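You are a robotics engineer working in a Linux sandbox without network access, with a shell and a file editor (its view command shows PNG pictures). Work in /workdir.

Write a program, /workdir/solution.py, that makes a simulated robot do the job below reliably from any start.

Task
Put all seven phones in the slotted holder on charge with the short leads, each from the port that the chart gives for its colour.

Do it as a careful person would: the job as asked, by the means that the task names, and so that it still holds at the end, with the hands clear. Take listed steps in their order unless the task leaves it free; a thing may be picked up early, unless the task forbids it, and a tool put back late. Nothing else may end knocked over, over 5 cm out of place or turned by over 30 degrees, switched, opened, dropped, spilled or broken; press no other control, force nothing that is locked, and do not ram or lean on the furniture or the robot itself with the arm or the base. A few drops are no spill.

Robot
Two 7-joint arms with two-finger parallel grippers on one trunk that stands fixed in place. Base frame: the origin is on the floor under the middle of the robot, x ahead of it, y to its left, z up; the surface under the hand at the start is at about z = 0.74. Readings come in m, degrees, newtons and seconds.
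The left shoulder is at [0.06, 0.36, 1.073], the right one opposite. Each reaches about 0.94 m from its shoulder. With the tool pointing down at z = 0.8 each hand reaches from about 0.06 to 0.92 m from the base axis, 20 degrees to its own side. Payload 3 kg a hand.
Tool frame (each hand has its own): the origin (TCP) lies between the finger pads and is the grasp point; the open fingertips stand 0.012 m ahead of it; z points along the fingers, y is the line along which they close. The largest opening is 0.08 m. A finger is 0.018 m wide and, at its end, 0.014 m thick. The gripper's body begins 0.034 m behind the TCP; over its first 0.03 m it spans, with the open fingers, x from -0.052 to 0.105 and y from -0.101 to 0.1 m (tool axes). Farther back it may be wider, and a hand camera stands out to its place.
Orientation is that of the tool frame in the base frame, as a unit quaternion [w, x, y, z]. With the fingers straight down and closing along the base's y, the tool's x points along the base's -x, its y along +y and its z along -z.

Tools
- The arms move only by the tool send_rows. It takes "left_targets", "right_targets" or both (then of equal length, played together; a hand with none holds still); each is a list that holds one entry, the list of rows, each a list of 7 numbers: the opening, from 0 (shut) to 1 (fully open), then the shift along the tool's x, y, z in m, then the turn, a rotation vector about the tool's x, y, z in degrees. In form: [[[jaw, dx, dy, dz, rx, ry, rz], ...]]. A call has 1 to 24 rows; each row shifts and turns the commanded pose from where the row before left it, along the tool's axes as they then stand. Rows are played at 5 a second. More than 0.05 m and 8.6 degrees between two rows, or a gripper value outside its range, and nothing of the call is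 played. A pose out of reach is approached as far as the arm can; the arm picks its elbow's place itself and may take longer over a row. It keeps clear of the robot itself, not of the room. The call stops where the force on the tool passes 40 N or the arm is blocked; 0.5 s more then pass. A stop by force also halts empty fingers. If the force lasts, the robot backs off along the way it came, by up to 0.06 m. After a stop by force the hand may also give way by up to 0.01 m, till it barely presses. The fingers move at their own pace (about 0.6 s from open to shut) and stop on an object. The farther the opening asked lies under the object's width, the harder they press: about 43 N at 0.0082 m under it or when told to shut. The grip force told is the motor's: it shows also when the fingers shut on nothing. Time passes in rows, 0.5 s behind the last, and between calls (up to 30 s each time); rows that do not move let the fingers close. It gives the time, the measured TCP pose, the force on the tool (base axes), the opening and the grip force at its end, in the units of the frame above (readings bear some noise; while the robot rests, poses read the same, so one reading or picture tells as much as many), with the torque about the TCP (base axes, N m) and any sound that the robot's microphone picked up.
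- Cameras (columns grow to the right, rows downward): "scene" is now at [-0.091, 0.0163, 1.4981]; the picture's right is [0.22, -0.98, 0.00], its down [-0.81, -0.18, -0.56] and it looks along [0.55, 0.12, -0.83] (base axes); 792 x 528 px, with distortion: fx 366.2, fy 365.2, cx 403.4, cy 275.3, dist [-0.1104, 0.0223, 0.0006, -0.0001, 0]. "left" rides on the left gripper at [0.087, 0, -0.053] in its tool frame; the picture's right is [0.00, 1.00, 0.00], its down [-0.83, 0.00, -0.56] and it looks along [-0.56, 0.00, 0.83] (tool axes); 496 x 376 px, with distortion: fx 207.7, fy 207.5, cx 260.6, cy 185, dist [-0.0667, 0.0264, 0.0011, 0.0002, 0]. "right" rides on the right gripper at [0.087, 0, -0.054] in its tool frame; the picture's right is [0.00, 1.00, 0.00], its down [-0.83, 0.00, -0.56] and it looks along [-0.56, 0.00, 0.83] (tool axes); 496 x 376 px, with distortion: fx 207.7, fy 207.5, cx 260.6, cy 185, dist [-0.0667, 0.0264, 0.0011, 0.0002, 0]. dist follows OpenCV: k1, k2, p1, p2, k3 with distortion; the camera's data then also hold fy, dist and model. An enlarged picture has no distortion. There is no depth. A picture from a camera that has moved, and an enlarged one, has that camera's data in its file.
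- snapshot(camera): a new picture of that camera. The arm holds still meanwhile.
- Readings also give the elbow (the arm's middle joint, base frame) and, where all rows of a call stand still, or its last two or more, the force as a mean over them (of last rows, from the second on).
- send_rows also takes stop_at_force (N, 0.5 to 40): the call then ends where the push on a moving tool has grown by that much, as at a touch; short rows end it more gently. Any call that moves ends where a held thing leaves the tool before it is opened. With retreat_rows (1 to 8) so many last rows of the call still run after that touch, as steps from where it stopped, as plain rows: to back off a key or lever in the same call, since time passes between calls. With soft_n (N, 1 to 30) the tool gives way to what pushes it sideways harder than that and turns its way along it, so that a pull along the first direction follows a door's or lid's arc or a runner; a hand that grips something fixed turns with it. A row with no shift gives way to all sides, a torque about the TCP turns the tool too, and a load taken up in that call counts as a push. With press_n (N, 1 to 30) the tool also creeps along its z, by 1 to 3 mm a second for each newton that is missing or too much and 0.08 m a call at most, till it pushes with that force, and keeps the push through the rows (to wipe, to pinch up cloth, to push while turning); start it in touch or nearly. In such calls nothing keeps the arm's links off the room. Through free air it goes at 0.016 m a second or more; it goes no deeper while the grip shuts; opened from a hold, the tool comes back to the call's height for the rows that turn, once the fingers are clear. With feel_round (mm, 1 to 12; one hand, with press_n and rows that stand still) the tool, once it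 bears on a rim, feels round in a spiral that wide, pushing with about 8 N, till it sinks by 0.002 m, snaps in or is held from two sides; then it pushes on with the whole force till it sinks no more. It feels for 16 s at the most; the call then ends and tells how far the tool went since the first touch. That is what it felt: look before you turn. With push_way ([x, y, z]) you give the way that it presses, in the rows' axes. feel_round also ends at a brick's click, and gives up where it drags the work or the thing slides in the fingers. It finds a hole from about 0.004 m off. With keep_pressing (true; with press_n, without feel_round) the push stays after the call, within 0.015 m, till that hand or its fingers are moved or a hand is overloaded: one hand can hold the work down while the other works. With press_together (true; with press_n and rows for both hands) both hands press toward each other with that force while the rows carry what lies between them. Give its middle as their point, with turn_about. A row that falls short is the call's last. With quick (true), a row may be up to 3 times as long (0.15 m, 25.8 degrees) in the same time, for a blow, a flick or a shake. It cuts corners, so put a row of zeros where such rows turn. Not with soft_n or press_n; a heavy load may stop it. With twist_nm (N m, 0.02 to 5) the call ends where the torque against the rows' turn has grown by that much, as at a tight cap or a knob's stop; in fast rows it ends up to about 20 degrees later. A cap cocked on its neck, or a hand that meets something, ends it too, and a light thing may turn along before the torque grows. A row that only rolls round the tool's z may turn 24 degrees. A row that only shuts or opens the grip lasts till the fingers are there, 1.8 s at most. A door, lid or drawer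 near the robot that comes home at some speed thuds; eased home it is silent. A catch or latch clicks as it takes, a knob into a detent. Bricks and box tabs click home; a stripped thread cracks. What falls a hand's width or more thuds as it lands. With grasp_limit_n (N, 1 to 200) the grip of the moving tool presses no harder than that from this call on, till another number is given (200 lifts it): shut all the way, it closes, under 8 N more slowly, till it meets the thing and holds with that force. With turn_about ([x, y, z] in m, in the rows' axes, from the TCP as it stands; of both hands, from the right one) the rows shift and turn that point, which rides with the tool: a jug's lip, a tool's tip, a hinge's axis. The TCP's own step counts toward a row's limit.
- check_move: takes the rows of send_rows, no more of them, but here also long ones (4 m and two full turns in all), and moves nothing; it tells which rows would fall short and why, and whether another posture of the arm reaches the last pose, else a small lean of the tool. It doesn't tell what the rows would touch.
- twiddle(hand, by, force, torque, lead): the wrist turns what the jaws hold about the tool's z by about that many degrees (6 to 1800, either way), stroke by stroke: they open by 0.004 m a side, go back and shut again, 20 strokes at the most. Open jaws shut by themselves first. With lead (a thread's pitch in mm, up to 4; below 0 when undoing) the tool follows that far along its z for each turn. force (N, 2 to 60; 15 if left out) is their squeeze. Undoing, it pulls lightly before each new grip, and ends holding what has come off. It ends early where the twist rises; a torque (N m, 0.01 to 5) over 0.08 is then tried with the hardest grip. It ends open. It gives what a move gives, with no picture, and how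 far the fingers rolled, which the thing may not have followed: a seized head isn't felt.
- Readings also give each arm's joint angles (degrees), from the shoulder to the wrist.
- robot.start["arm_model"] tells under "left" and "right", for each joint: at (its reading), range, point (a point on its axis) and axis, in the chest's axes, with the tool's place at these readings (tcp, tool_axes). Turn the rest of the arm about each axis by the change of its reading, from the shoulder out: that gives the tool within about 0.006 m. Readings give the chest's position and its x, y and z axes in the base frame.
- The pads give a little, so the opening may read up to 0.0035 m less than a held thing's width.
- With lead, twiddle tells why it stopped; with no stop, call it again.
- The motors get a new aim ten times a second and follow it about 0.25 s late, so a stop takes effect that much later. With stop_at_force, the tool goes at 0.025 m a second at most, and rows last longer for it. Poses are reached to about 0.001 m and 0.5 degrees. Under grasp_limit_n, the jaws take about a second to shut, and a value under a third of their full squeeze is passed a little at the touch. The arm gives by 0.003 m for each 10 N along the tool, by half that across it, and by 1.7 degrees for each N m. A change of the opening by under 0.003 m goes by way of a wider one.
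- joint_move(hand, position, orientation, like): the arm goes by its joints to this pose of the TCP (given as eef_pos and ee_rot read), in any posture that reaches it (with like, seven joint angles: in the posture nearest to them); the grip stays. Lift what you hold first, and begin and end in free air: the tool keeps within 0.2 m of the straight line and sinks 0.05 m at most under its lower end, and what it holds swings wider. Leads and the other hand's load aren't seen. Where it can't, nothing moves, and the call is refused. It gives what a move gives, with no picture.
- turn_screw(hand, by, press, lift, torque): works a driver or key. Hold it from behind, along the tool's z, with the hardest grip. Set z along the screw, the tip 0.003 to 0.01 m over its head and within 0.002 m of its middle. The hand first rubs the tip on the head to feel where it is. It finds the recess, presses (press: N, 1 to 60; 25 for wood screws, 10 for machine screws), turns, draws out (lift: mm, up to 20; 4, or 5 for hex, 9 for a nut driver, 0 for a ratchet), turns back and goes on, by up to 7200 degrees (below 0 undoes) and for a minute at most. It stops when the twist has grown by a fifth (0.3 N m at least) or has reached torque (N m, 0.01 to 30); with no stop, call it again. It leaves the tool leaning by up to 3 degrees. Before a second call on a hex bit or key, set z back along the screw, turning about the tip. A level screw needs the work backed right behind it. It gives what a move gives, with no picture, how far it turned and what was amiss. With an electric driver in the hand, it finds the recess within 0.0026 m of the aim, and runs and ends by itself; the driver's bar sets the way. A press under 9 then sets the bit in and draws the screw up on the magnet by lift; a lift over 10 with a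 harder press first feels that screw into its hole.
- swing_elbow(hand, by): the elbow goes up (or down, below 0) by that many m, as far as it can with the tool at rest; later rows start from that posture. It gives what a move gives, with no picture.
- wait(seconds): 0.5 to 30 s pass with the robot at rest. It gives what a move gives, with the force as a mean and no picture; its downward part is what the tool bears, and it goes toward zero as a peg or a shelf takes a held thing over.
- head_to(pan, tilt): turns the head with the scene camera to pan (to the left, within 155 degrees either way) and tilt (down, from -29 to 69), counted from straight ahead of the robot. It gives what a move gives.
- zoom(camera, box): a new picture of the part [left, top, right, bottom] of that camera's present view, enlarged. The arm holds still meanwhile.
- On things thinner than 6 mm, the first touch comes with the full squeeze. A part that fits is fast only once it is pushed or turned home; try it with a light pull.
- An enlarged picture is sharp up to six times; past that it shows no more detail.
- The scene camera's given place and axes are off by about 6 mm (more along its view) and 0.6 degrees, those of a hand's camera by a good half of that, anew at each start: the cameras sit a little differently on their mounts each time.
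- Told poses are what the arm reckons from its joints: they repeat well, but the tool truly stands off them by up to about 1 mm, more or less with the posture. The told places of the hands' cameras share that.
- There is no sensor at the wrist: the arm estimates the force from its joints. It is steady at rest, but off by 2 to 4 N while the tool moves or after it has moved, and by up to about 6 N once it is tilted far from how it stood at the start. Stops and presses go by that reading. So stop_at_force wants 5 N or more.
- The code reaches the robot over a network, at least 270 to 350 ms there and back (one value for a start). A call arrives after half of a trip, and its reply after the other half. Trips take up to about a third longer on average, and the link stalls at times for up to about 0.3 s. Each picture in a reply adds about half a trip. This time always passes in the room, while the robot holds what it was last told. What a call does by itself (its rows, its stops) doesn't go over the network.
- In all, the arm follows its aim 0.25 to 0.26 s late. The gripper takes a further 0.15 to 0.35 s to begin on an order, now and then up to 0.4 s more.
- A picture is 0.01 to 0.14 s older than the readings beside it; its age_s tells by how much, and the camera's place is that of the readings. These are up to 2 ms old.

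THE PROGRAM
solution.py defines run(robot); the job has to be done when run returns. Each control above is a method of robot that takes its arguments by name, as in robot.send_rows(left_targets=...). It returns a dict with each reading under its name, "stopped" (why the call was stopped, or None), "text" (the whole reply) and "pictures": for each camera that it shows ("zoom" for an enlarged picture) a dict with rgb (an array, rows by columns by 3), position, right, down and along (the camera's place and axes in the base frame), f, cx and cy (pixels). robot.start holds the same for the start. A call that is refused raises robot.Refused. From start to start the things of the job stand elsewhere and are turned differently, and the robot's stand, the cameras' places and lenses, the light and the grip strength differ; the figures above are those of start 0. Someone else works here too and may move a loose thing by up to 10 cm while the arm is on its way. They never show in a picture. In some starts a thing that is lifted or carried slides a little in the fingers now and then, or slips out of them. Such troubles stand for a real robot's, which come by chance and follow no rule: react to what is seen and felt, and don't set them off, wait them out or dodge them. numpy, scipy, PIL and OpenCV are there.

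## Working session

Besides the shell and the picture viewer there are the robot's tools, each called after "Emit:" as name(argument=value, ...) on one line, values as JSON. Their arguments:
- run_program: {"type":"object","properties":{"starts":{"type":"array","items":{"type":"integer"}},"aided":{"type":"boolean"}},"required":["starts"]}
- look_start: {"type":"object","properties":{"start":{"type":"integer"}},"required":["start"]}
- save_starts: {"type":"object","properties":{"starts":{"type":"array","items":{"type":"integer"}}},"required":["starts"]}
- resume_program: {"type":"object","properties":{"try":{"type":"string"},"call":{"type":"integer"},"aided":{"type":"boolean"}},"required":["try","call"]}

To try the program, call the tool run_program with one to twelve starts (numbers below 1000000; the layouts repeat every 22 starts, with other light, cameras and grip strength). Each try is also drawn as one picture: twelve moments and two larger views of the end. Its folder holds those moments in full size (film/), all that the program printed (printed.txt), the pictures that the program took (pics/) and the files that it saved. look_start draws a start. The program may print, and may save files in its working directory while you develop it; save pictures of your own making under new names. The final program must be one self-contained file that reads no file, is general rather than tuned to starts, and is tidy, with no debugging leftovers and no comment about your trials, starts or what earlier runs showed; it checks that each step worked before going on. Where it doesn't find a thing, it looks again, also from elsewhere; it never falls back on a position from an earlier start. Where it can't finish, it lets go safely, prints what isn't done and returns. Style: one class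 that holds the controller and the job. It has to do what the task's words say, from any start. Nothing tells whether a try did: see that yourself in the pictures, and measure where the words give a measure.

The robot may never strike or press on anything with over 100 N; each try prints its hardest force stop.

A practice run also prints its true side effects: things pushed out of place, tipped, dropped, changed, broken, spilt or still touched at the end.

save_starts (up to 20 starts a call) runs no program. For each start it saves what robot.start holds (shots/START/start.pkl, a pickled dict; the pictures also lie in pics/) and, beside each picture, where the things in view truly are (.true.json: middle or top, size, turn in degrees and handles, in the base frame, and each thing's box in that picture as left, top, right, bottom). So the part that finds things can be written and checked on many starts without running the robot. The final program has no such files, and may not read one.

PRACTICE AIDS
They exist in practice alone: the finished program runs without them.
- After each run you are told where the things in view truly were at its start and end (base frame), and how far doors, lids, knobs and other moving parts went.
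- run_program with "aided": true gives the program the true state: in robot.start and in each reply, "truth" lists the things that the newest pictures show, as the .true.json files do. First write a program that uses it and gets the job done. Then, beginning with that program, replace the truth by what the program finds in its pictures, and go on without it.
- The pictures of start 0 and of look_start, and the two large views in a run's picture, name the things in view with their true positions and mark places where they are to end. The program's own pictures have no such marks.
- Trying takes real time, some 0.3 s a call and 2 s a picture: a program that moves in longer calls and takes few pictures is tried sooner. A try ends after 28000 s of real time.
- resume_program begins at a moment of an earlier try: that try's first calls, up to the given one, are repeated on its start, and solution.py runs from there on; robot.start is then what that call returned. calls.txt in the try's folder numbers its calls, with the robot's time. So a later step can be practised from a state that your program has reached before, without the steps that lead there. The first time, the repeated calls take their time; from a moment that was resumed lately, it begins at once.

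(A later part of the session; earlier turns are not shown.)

View /workdir/viz/a.png

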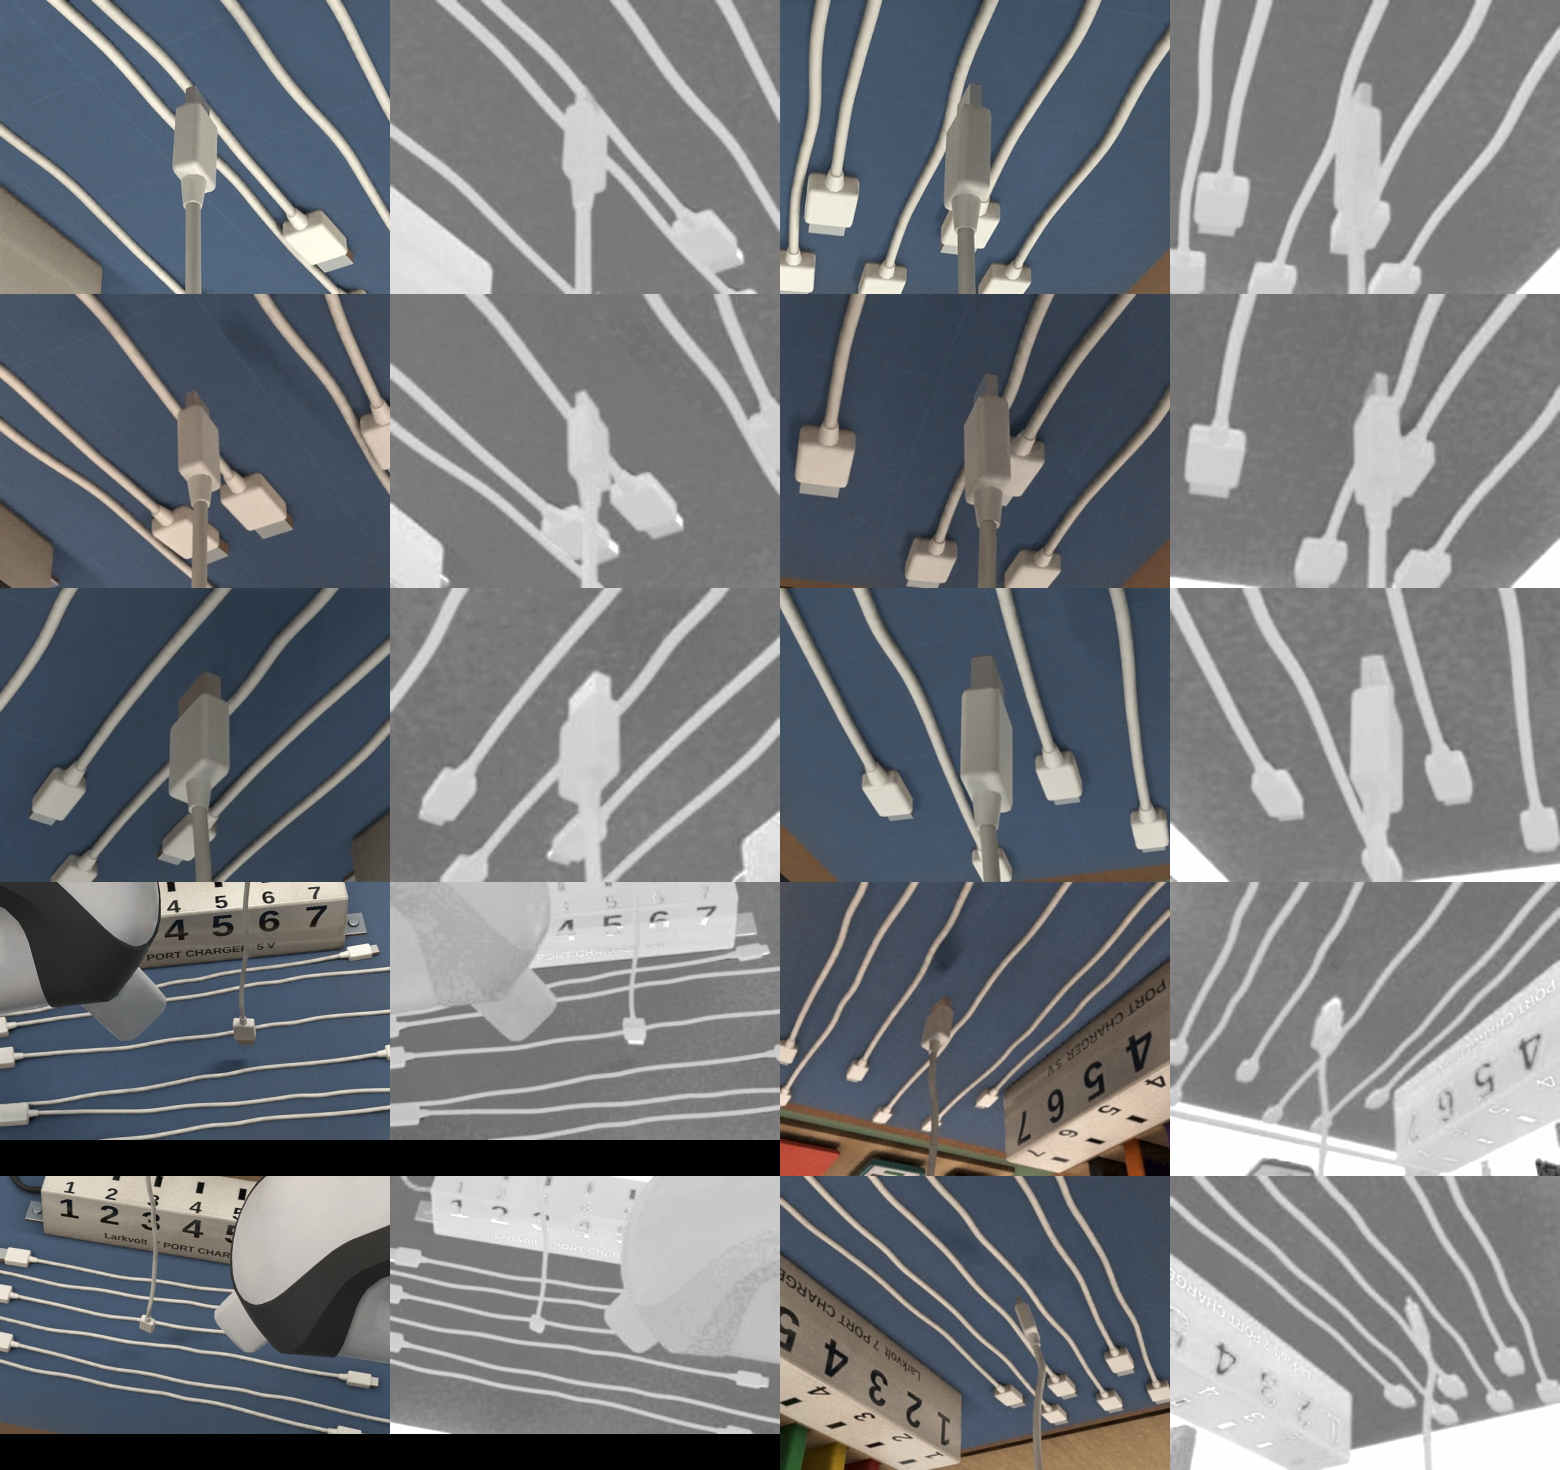

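```bash
cd /workdir && ls && wc -l src/*.py dev.py && cat src/a_head.py src/b_plug.py
```

```text
__pycache__
at.py
ba0.pkl
base.py
base2.py
cal.pkl
dev.py
dev_data.py
dv.py
ed.py
exp1.py
geo.py
hv.py
kin.py
kv.py
lg.py
main.py
mk.sh
mont.py
pics
pk.py
runs
shots
solution.py
src
src_old1
src_old2
start0
sv.py
t1.py
t10.py
t11.py
t12.py
t13.py
t14.py
t15.py
t16.py
t17.py
t18.py
t19.py
t2.py
t20.py
t21.py
t22.py
t23.py
t24.py
t25.py
t26.py
t27.py
t28.py
t29.py
t3.py
t30.py
t4.py
t5.py
t6.py
t7.py
t8.py
t9.py
tile.py
viz
  203 src/a_head.py
  247 src/b_plug.py
  239 src/c_robot.py
  201 src/d_station.py
  345 src/e_leads.py
    4 src/z_run.py
   41 dev.py
 1280 total
"""Puts the seven phones on charge, lead by lead.

The plugs lie flat but go in upright. So one hand lifts a lead by one end, the
other takes the plug that hangs below, and then they change roles. Both plugs
are then held by their flats from behind and are pushed home one after the other.
Lengths are in metres, angles in degrees, poses are 4 x 4 matrices.
A plug's frame lies at its shoulder: z to the tip, x across its width.
The station's frame lies at the middle port: x to the phones, y to port 1.
"""
import functools
import itertools

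import cv2
import numpy as np
from scipy.optimize import least_squares, linear_sum_assignment
from scipy.spatial.transform import Rotation

X, Y, Z = np.eye(3)
HANDS = ("left", "right")
SIDE = {"left": 1, "right": -1}
OTHER = {"left": "right", "right": "left"}
DOWN = np.diag([-1.0, 1.0, -1.0])
FULL_OPENING = 0.08
FINGER_TIP = 0.012
FINGER_HALF = 0.009
FINGER_THICK = 0.014
LEAN = 45
GRIP_FRONT = -0.0102
TABLE_HEIGHT = 0.74
POSTURES = np.array([[15 + swivel, 10, 5 - 0.7 * swivel, 130, swivel / 2, 50, 20] for swivel in (0, 25, -25, 50, 80)])

COUNT = 7
PITCH = 0.038
SOCKET_ROW = np.array([0.066, 0.0, 0.0782])
MAT_LEVEL = -0.0616
PORT_HALF = (0.0062, 0.0025)
SOCKET_HALF = (0.0043, 0.0015)
PLUGS = {
    "wide": {"width": 0.016, "thick": 0.008, "length": 0.022, "shell": (0.012, 0.0045, 0.009)},
    "slim": {"width": 0.012, "thick": 0.0065, "length": 0.020, "shell": (0.0084, 0.0026, 0.0065)},
}
OTHER_END = {"wide": "slim", "slim": "wide"}
RELIEF = 0.007
PLAN_HEIGHT = 0.003
CABLE_RADIUS = 0.002
COLOURS = {
    "red": (190, 45, 40), "orange": (225, 120, 35), "yellow": (225, 195, 45),
    "green": (55, 145, 70), "purple": (110, 60, 170), "white": (225, 225, 220),
    "black": (40, 40, 42),
}


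def pose(position=(0, 0, 0), axes=np.eye(3)):
    matrix = np.eye(4)
    matrix[:3, :3], matrix[:3, 3] = axes, position
    return matrix


def inverse(matrix):
    return pose(-matrix[:3, :3].T @ matrix[:3, 3], matrix[:3, :3].T)


def unit(vector):
    return np.asarray(vector, float) / np.linalg.norm(vector)


def turn(axis, degrees):
    return Rotation.from_rotvec(unit(axis) * np.radians(degrees)).as_matrix()


def axes_of(z, y):
    """Right-handed axes with the given z, and y as near to the given one as can be."""
    z = unit(z)
    y = unit(y - z * np.dot(y, z))
    return np.stack([np.cross(y, z), y, z], axis=1)


def shifted(matrix, shift):
    return pose(shift) @ matrix


def nudge(change):
    """The pose of a shift and a rotation vector (radians), given as six numbers."""
    return pose(change[:3], cv2.Rodrigues(np.asarray(change[3:], float))[0])


def carry(matrix, points):
    return np.asarray(points, float) @ matrix[:3, :3].T + matrix[:3, 3]


def rotation_between(a, b):
    return Rotation.from_matrix(a[:3, :3].T @ b[:3, :3]).as_rotvec()


def gap(a, b):
    """Distance and angle between two poses."""
    return np.linalg.norm(a[:3, 3] - b[:3, 3]), np.degrees(np.linalg.norm(rotation_between(a, b)))


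def between(a, b, share):
    axes = a[:3, :3] @ cv2.Rodrigues(rotation_between(a, b) * share)[0]
    return pose(a[:3, 3] + (b[:3, 3] - a[:3, 3]) * share, axes)


def steps_between(a, b, step, swing):
    distance, angle = gap(a, b)
    return max(1, int(np.ceil(max(distance / step, angle / swing))))


def routes(a, b):
    """Ways for a hand between two poses: straight, upright in between, and the long way round."""
    (ax, ay), (bx, by) = a[:2, 1], b[:2, 1]
    swing = np.degrees(np.arctan2(ax * by - ay * bx, ax * bx + ay * by))
    yield [b]
    for total in (swing, swing - np.copysign(360, swing)):
        yield [pose(between(a, b, share)[:3, 3], turn(Z, total * share) @ axes_of(-Z, a[:3, 1]))
               for share in (1 / 3, 2 / 3)] + [b]


def camera_pose(picture):
    return pose(picture["position"], axes_of(picture["along"], np.asarray(picture["down"])))


def project(view, points):
    local = carry(inverse(view["pose"]), points)
    return local[..., :2] / np.maximum(local[..., 2:], 1e-3) * view["f"] + view["centre"]


def rays(view, pixels):
    flat = (np.asarray(pixels, float) - view["centre"]) / view["f"]
    return np.concatenate([flat, np.ones_like(flat[..., :1])], axis=-1) @ view["pose"][:3, :3].T


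def sample(image, pixels, outside=None):
    """The image's values at a grid of pixel positions."""
    pixels = np.asarray(pixels, np.float32)
    border = cv2.BORDER_REPLICATE if outside is None else cv2.BORDER_CONSTANT
    return cv2.remap(image, pixels[..., 0], pixels[..., 1], cv2.INTER_LINEAR,
                     borderMode=border, borderValue=outside or 0)


def in_picture(view, pixels, margin=0):
    size = np.array(view["rgb"].shape[1::-1])
    return ((pixels >= margin) & (pixels <= size - 1 - margin)).all(axis=-1)


def disc(radius):
    size = 2 * int(round(radius)) + 1
    return cv2.getStructuringElement(cv2.MORPH_ELLIPSE, (size, size))


def box_corners(half_x, half_y, low, high):
    return np.array(list(itertools.product((-half_x, half_x), (-half_y, half_y), (low, high))))


def grid(plane, xs, ys):
    """Points of a plane: rows along its x, columns along its y."""
    xs, ys = np.meshgrid(xs, ys, indexing="ij")
    return carry(plane, np.stack([xs, ys, np.zeros_like(xs)], axis=-1))


def span(half, step):
    count = int(round(half / step))
    return np.arange(-count, count + 1) * step


def peak(scores):
    """Row and column of the highest score, to a fraction of a cell."""
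    row, column = np.unravel_index(scores.argmax(), scores.shape)

    def fraction(line, at):
        if not 0 < at < len(line) - 1:
            return at
        before, top, after = line[at - 1:at + 2]
        return at + 0.5 * (before - after) / min(before - 2 * top + after, -1e-9)
    return np.array([fraction(scores[:, column], row), fraction(scores[row], column)])


def slot_match(patch, half, step, rim):
    """How well a dark slot with a lighter rim fits at each cell of a rectified patch."""
    inside = [np.clip((size - abs(span(size + rim, step))) / (2 * step) + 0.5, 0, 1) for size in half]
    template = (1 - np.outer(*inside)).astype(np.float32)
    margins = [(size // 2, size // 2) for size in template.shape]
    return cv2.matchTemplate(np.pad(patch, margins, "edge"), template, cv2.TM_CCOEFF_NORMED)


def colour_costs(colours):
    """Unlikeness of RGB samples to each named colour, whatever the brightness."""
    def features(rgb):
        rgb = np.log(np.asarray(rgb, float) + 12)
        level = rgb.mean(axis=-1, keepdims=True)
        return np.concatenate([rgb - level, 0.6 * level], axis=-1)
    seen, known = features(colours), features(list(COLOURS.values()))
    seen = seen - seen.mean(axis=0) + known.mean(axis=0)
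    return np.linalg.norm(seen[:, None] - known[None], axis=2)


def name_colours(colours):
    """One name each for seven RGB samples, and the worst unlikeness."""
    costs = colour_costs(colours)
    rows, columns = linear_sum_assignment(costs)
    return [list(COLOURS)[column] for column in columns], costs[rows, columns].max()


def whiteness(rgb):
    """About 1 on a lit plug or cable, about 0 on anything dark or coloured."""
    rgb = cv2.GaussianBlur(rgb.astype(np.float32), (0, 0), 0.6)
    least = rgb.min(axis=2)
    low, high = np.percentile(least, [98, 99.5])
    rgb = rgb / np.maximum(np.median(rgb[(least >= low) & (least <= high)], axis=0), 1)
    return np.clip(1.7 * rgb.min(axis=2) - 0.7 * rgb.max(axis=2), 0.04, 1.1).astype(np.float32)


@functools.cache
def plug_parts(kind):
    """Corner points of a plug's convex parts: body, strain relief, shell, start of the cable."""
    size, rounding = PLUGS[kind], 0.0012
    ball = np.array([unit(way) for way in itertools.product((-1, 0, 1), repeat=3) if any(way)])
    core = box_corners(size["width"] / 2 - rounding, size["thick"] / 2 - rounding,
                       rounding - size["length"], -rounding)
    angles = np.radians(np.arange(0, 360, 30))
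    ring = np.stack([np.cos(angles), np.sin(angles), 0 * angles], axis=1)
    rear, end = -Z * size["length"], -Z * (size["length"] + RELIEF)
    return ((core[:, None] + ball * rounding).reshape(-1, 3),
            np.vstack([ring * 0.003 + rear, ring * 0.0024 + end]),
            box_corners(size["shell"][0] / 2, size["shell"][1] / 2, 0, size["shell"][2]),
            np.vstack([ring * CABLE_RADIUS + end, ring * CABLE_RADIUS + end - Z * 0.01]))


def hull_of(view, points):
    """The points that make the outline of a convex thing in a view, and their pixels."""
    pixels = project(view, points)
    order = cv2.convexHull(pixels.astype(np.float32), returnPoints=False)[:, 0]
    return points[order], pixels[order]


def outward(pixels):
    sides = np.roll(pixels, -1, axis=0) - pixels
    lengths = np.maximum(np.hypot(*sides.T), 1e-9)
    return sides[:, ::-1] * [1, -1] / lengths[:, None], lengths


def plug_outline(view, plug, kind):
    """Points on the outline of a plug's white parts, with their outward ways in the picture."""
    scale = view["f"] / np.linalg.norm(plug[:3, 3] - view["pose"][:3, 3])
    hulls = [hull_of(view, carry(plug, part)) for part in plug_parts(kind)]
    covers = hulls + [hull_of(view, cover) for cover in view.get("covers", [])]
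    outline = []
    for index, (points, pixels) in enumerate(hulls[:2]):
        normals, lengths = outward(pixels)
        ends = np.cumsum(lengths)
        places = np.arange(0, ends[-1], 0.0009 * scale)
        side = np.searchsorted(ends, places, "right")
        back = ((ends[side] - places) / lengths[side])[:, None]
        spots = points[side] * back + np.roll(points, -1, axis=0)[side] * (1 - back)
        seen = project(view, spots)
        free = in_picture(view, seen, 3)
        for _, cover in covers[:index] + covers[index + 1:]:
            free &= ((seen[:, None] - cover) * outward(cover)[0]).sum(axis=2).max(axis=1) > 0.0004 * scale
        outline.append((spots[free], normals[side][free]))
    return np.vstack([part[0] for part in outline]), np.vstack([part[1] for part in outline]), scale


def outline_edges(view, plug, kind, reach):
    """For each outline point: how far out the nearest white-to-dark edge lies (m), and its strength."""
    points, normals, scale = plug_outline(view, plug, kind)
    if not len(points):
        return points, normals, np.zeros(0), np.zeros(0), scale
    step = max(0.00012, 0.5 / scale)
    offsets = span(reach + 3 * step, step)
    pixels = project(view, points)[:, None] + normals[:, None] * offsets[:, None] * scale
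    profile = np.sqrt(sample(view["white"], pixels))
    drops = (profile[:, :-6] + profile[:, 1:-5] + profile[:, 2:-4]
             - profile[:, 4:-2] - profile[:, 5:-1] - profile[:, 6:]) / 3
    best = (drops * (1 - 0.6 * (offsets[3:-3] / (reach + step)) ** 2)).argmax(axis=1)
    return points, normals, offsets[3:-3][best], np.clip(drops[np.arange(len(best)), best] / 0.3, 0, 1), scale


def fit_plug(views, plug, kind, freedom, reaches=(0.003, 0.002, 0.0015, 0.001, 0.0007, 0.0007)):
    """Fits a plug's pose to its outline in the views; gives it and the share of the outline that is there.

    freedom says how far the guess may be off: along its own axes (m) and about them (degrees).
    """
    centre = pose(-Z * PLUGS[kind]["length"] / 2)
    guess, change = plug @ centre, np.zeros(6)
    stiffness = np.diag((0.002 / np.r_[freedom[:3], np.radians(freedom[3:])]) ** 2)
    for reach in reaches:
        normal, pull = stiffness.copy(), -stiffness @ change
        for view in views:
            points, ways, offsets, strengths, scale = outline_edges(view, plug, kind, reach)
            sight = points - view["pose"][:3, 3]
            depth = sight @ view["pose"][:3, 2]
            across = ways @ view["pose"][:3, :2].T
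            across = across - np.outer((across * sight).sum(axis=1) / depth, view["pose"][:3, 2])
            across = (across * (view["f"] / scale / depth)[:, None]) @ guess[:3, :3]
            levers = carry(inverse(guess), points) - change[:3]
            slopes = np.hstack([across, np.cross(levers, across)])
            weights = strengths ** 2 / (1 + (2 * offsets / reach) ** 2)
            normal += slopes.T @ (slopes * weights[:, None])
            pull += slopes.T @ (offsets * weights)
        change = change + np.linalg.solve(normal, pull)
        plug = guess @ nudge(change) @ inverse(centre)
    return plug, min(outline_share(view, plug, kind) for view in views)


def outline_share(view, plug, kind):
    """How well a plug shows in a view, 0 to 1: its sides, its two ends, and nothing white ahead of it."""
    points, ways, offsets, strengths, scale = outline_edges(view, plug, kind, 0.0015)
    if len(offsets) < 15:
        return 0.0
    size = PLUGS[kind]
    there = strengths * np.exp(-0.5 * (offsets / (0.0004 + 0.7 / scale)) ** 2)
    along = carry(inverse(plug), points)[:, 2]
    weights = np.where((along > -0.001) | (along < 0.001 - size["length"]), 1.6, 1.0)
    ahead = carry(plug, [[[x, 0, size["shell"][2] + z] for x in (-0.002, 0, 0.002) for z in (0.004, 0.006)]])
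    blocked = np.mean(sample(view["white"], project(view, ahead), 0) > 0.4)
    inside = project(view, points[along > -size["length"]]) - ways[along > -size["length"]] * 0.0011 * scale
    filled = np.mean(sample(view["white"], inside[None], 0) > 0.25) if len(inside) else 0
    return float(np.average(there, weights=weights) * (1 - 0.2 * blocked) * min(1, filled / 0.9))


def lying(kind, middle, heading, roll=0.0):
    """The pose of a plug that rests with its middle over this point of a level surface."""
    size = PLUGS[kind]
    axes = turn(Z, heading) @ axes_of(X, Z) @ turn(Z, roll)
    height = (abs(axes[2, 0]) * size["width"] + abs(axes[2, 1]) * size["thick"]) / 2
    return pose(middle + Z * height + axes[:, 2] * size["length"] / 2, axes)


def middle_of(plug, kind):
    return carry(plug, -Z * PLUGS[kind]["length"] / 2)


def plug_template(sight, plug, kind, step):
    """Weights that score how well a plug near the origin fits the x-y plane, seen along this line of sight."""
    count = 2 * int(0.03 / step) + 1
    masks = []
    for part in plug_parts(kind):
        points = carry(plug, part)
        flat = points[:, :2] - np.outer(points[:, 2], sight[:2] / sight[2])
        corners = cv2.convexHull(np.round((flat[:, ::-1] / step + count // 2) * 16).astype(np.int32))
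        masks.append(cv2.fillConvexPoly(np.zeros((count, count), np.uint8), corners, 1, shift=4))
    body, relief, shell, cable = masks
    inside = cv2.erode(body, disc(1)) + 1.5 * (relief | cable) * (1 - body) + 0.4 * shell * (1 - body)
    whole = body | relief | shell | cable
    ring = cv2.dilate(body | relief | shell, disc(0.0025 / step)) * (1 - whole)
    ring = ring * (1 + 1.5 * cv2.dilate(shell, disc(0.003 / step)))
    return (inside / inside.sum() - ring / ring.sum()).astype(np.float32)


def find_plugs(view, plane, xs, ys, kinds):
    """The plugs resting on a part of a level plane, as (share of outline seen, kind, pose)."""
    step = xs[1] - xs[0]
    pixels = project(view, grid(shifted(plane, Z * PLAN_HEIGHT), xs, ys))
    plan = np.clip((sample(view["white"], pixels, 0) - 0.28) / 0.2, 0, 1)
    sight = carry(inverse(plane), view["pose"][:3, 3]) - [xs.mean(), ys.mean(), 0]
    guesses = []
    for kind in kinds:
        options = list(itertools.product(range(0, 360, 12), (0, 45, 90, 135)))
        templates = (plug_template(sight, lying(kind, -Z * PLAN_HEIGHT, *option), kind, step) for option in options)
        scores = np.array([cv2.filter2D(plan, -1, template, borderType=cv2.BORDER_CONSTANT) for template in templates])
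        best = scores.max(axis=0)
        for row, column in np.argwhere((best == cv2.dilate(best, disc(0.004 / step))) & (best > 0.52)):
            near = scores[:, max(row - 2, 0):row + 3, max(column - 2, 0):column + 3].max(axis=(1, 2))
            for roll, choice in enumerate(near.reshape(-1, 4).argmax(axis=0)):
                if near[4 * choice + roll] > best[row, column] - 0.15:
                    middle = np.array([xs[row], ys[column], 0])
                    guesses.append((kind, plane @ lying(kind, middle, *options[4 * choice + roll])))
    fitted = []
    for kind, guess in guesses:
        plug, share = fit_plug([view], guess, kind, (0.004, 0.002, 0.004, 8, 10, 20))
        fitted.append((share, kind, plug))
    for _, kind, plug in distinct(found for found in fitted if 0.5 < found[0] < 0.85):
        plug, share = fit_plug([view], plug @ pose(-Z * PLUGS[kind]["length"], turn(Y, 180)), kind,
                               (0.004, 0.002, 0.004, 8, 10, 20))
        fitted.append((share, kind, plug))
    return distinct(found for found in fitted if found[0] > 0.45)


def distinct(plugs, lead=0.2):
    """The sightings, best first, without those that lie on a better like one or on one better by the lead."""
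    kept = []
    for found in sorted(plugs, key=lambda found: -found[0]):
        share, kind, plug = found[:3]
        rivals = [other for other in kept
                  if other[0] > share + lead or other[1] == kind and other[2][:3, 2] @ plug[:3, 2] > 0.5]
        if all(np.linalg.norm(middle_of(plug, kind) - middle_of(other[2], other[1])) > 0.013 for other in rivals):
            kept.append(found)
    return kept


def find_hanging(views, guess, kind, reach, step=0.001):
    """The plug that hangs tip down with its middle near a point: its pose and the share of its outline seen."""
    cells = np.stack(np.meshgrid(*[span(reach, 2 * step)] * 3), axis=-1).reshape(len(span(reach, 2 * step)), -1, 3)
    options = [pose(-Z * PLUGS[kind]["length"] / 2, turn(Z, yaw) @ DOWN) for yaw in range(0, 180, 30)]
    sides, scores = span(2 * reach + 0.03, step), 0
    for view in views:
        sight = view["pose"][:3, 3] - guess
        plane = pose(guess, axes_of(sight, Z))
        plan = np.clip((sample(view["white"], project(view, grid(plane, sides, sides)), 0) - 0.16) / 0.16, 0, 1)
        local = cells @ plane[:3, :3]
        places = (local[..., 1::-1] / (1 - local[..., 2:] / np.linalg.norm(sight)) - sides[0]) / step
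        templates = (plug_template(Z, pose(axes=plane[:3, :3].T) @ option, kind, step) for option in options)
        scores += np.array([sample(cv2.filter2D(plan, -1, template), places) for template in templates])
    cells, scores, fits = cells.reshape(-1, 3), scores.reshape(len(options), -1), []
    for _ in range(5):
        option, cell = np.unravel_index(scores.argmax(), scores.shape)
        fits.append(fit_plug(views, shifted(options[option], guess + cells[cell]), kind, (0.004,) * 3 + (6, 6, 25)))
        scores[:, np.linalg.norm(cells - cells[cell], axis=1) < 0.005] = 0
    return max(fits, key=lambda fit: fit[1])


def rear_grip():
    """Tool pose in a plug's frame for a grip on its flats from behind, the hand leaning to its -x side."""
    axes = axes_of(turn(Y, LEAN) @ Z, -Y)
    corner = GRIP_FRONT - FINGER_HALF * np.sin(np.radians(LEAN))
    return pose(Z * corner - axes[:, 2] * FINGER_TIP, axes)


def hand_boxes(opening):
    """The hand as boxes in the tool frame: middles and half sizes."""
    boxes = [((-0.026, 0.026), (-0.101, 0.101), (-0.11, -0.034)),
             ((-0.052, 0.0), (-0.026, 0.026), (-0.11, -0.046)),
             ((0.07, 0.105), (-0.017, 0.017), (-0.085, -0.044)),
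             ((0.03, 0.09), (-0.01, 0.01), (-0.13, -0.07)),
             ((-0.048, 0.048), (-0.048, 0.048), (-0.26, -0.11))]
    for side in (-1, 1):
        boxes += [((-FINGER_HALF, FINGER_HALF), (side * opening / 2, side * (opening / 2 + thick)), reach)
                  for thick, reach in ((FINGER_THICK, (-0.008, FINGER_TIP)), (0.026, (-0.034, -0.008)))]
    boxes = np.array(boxes)
    return boxes.mean(axis=2), abs(np.diff(boxes, axis=2)[..., 0]) / 2


@functools.cache
def hand_points(opening):
    """Points along the edges of the hand's boxes."""
    points = []
    for middle, half in zip(*hand_boxes(opening)):
        for axis in range(3):
            lines = [np.linspace(-size, size, int(size / 0.005) + 2 if index == axis else 2)
                     for index, size in enumerate(half)]
            points += [middle + point for point in itertools.product(*lines)]
    return np.array(points)


def box_distance(points, middles, halves):
    """The least distance from the points to the boxes; below 0 inside one."""
    out = abs(points[:, None] - middles) - halves
    return (np.linalg.norm(np.maximum(out, 0), axis=2) + np.minimum(out.max(axis=2), 0)).min()
```

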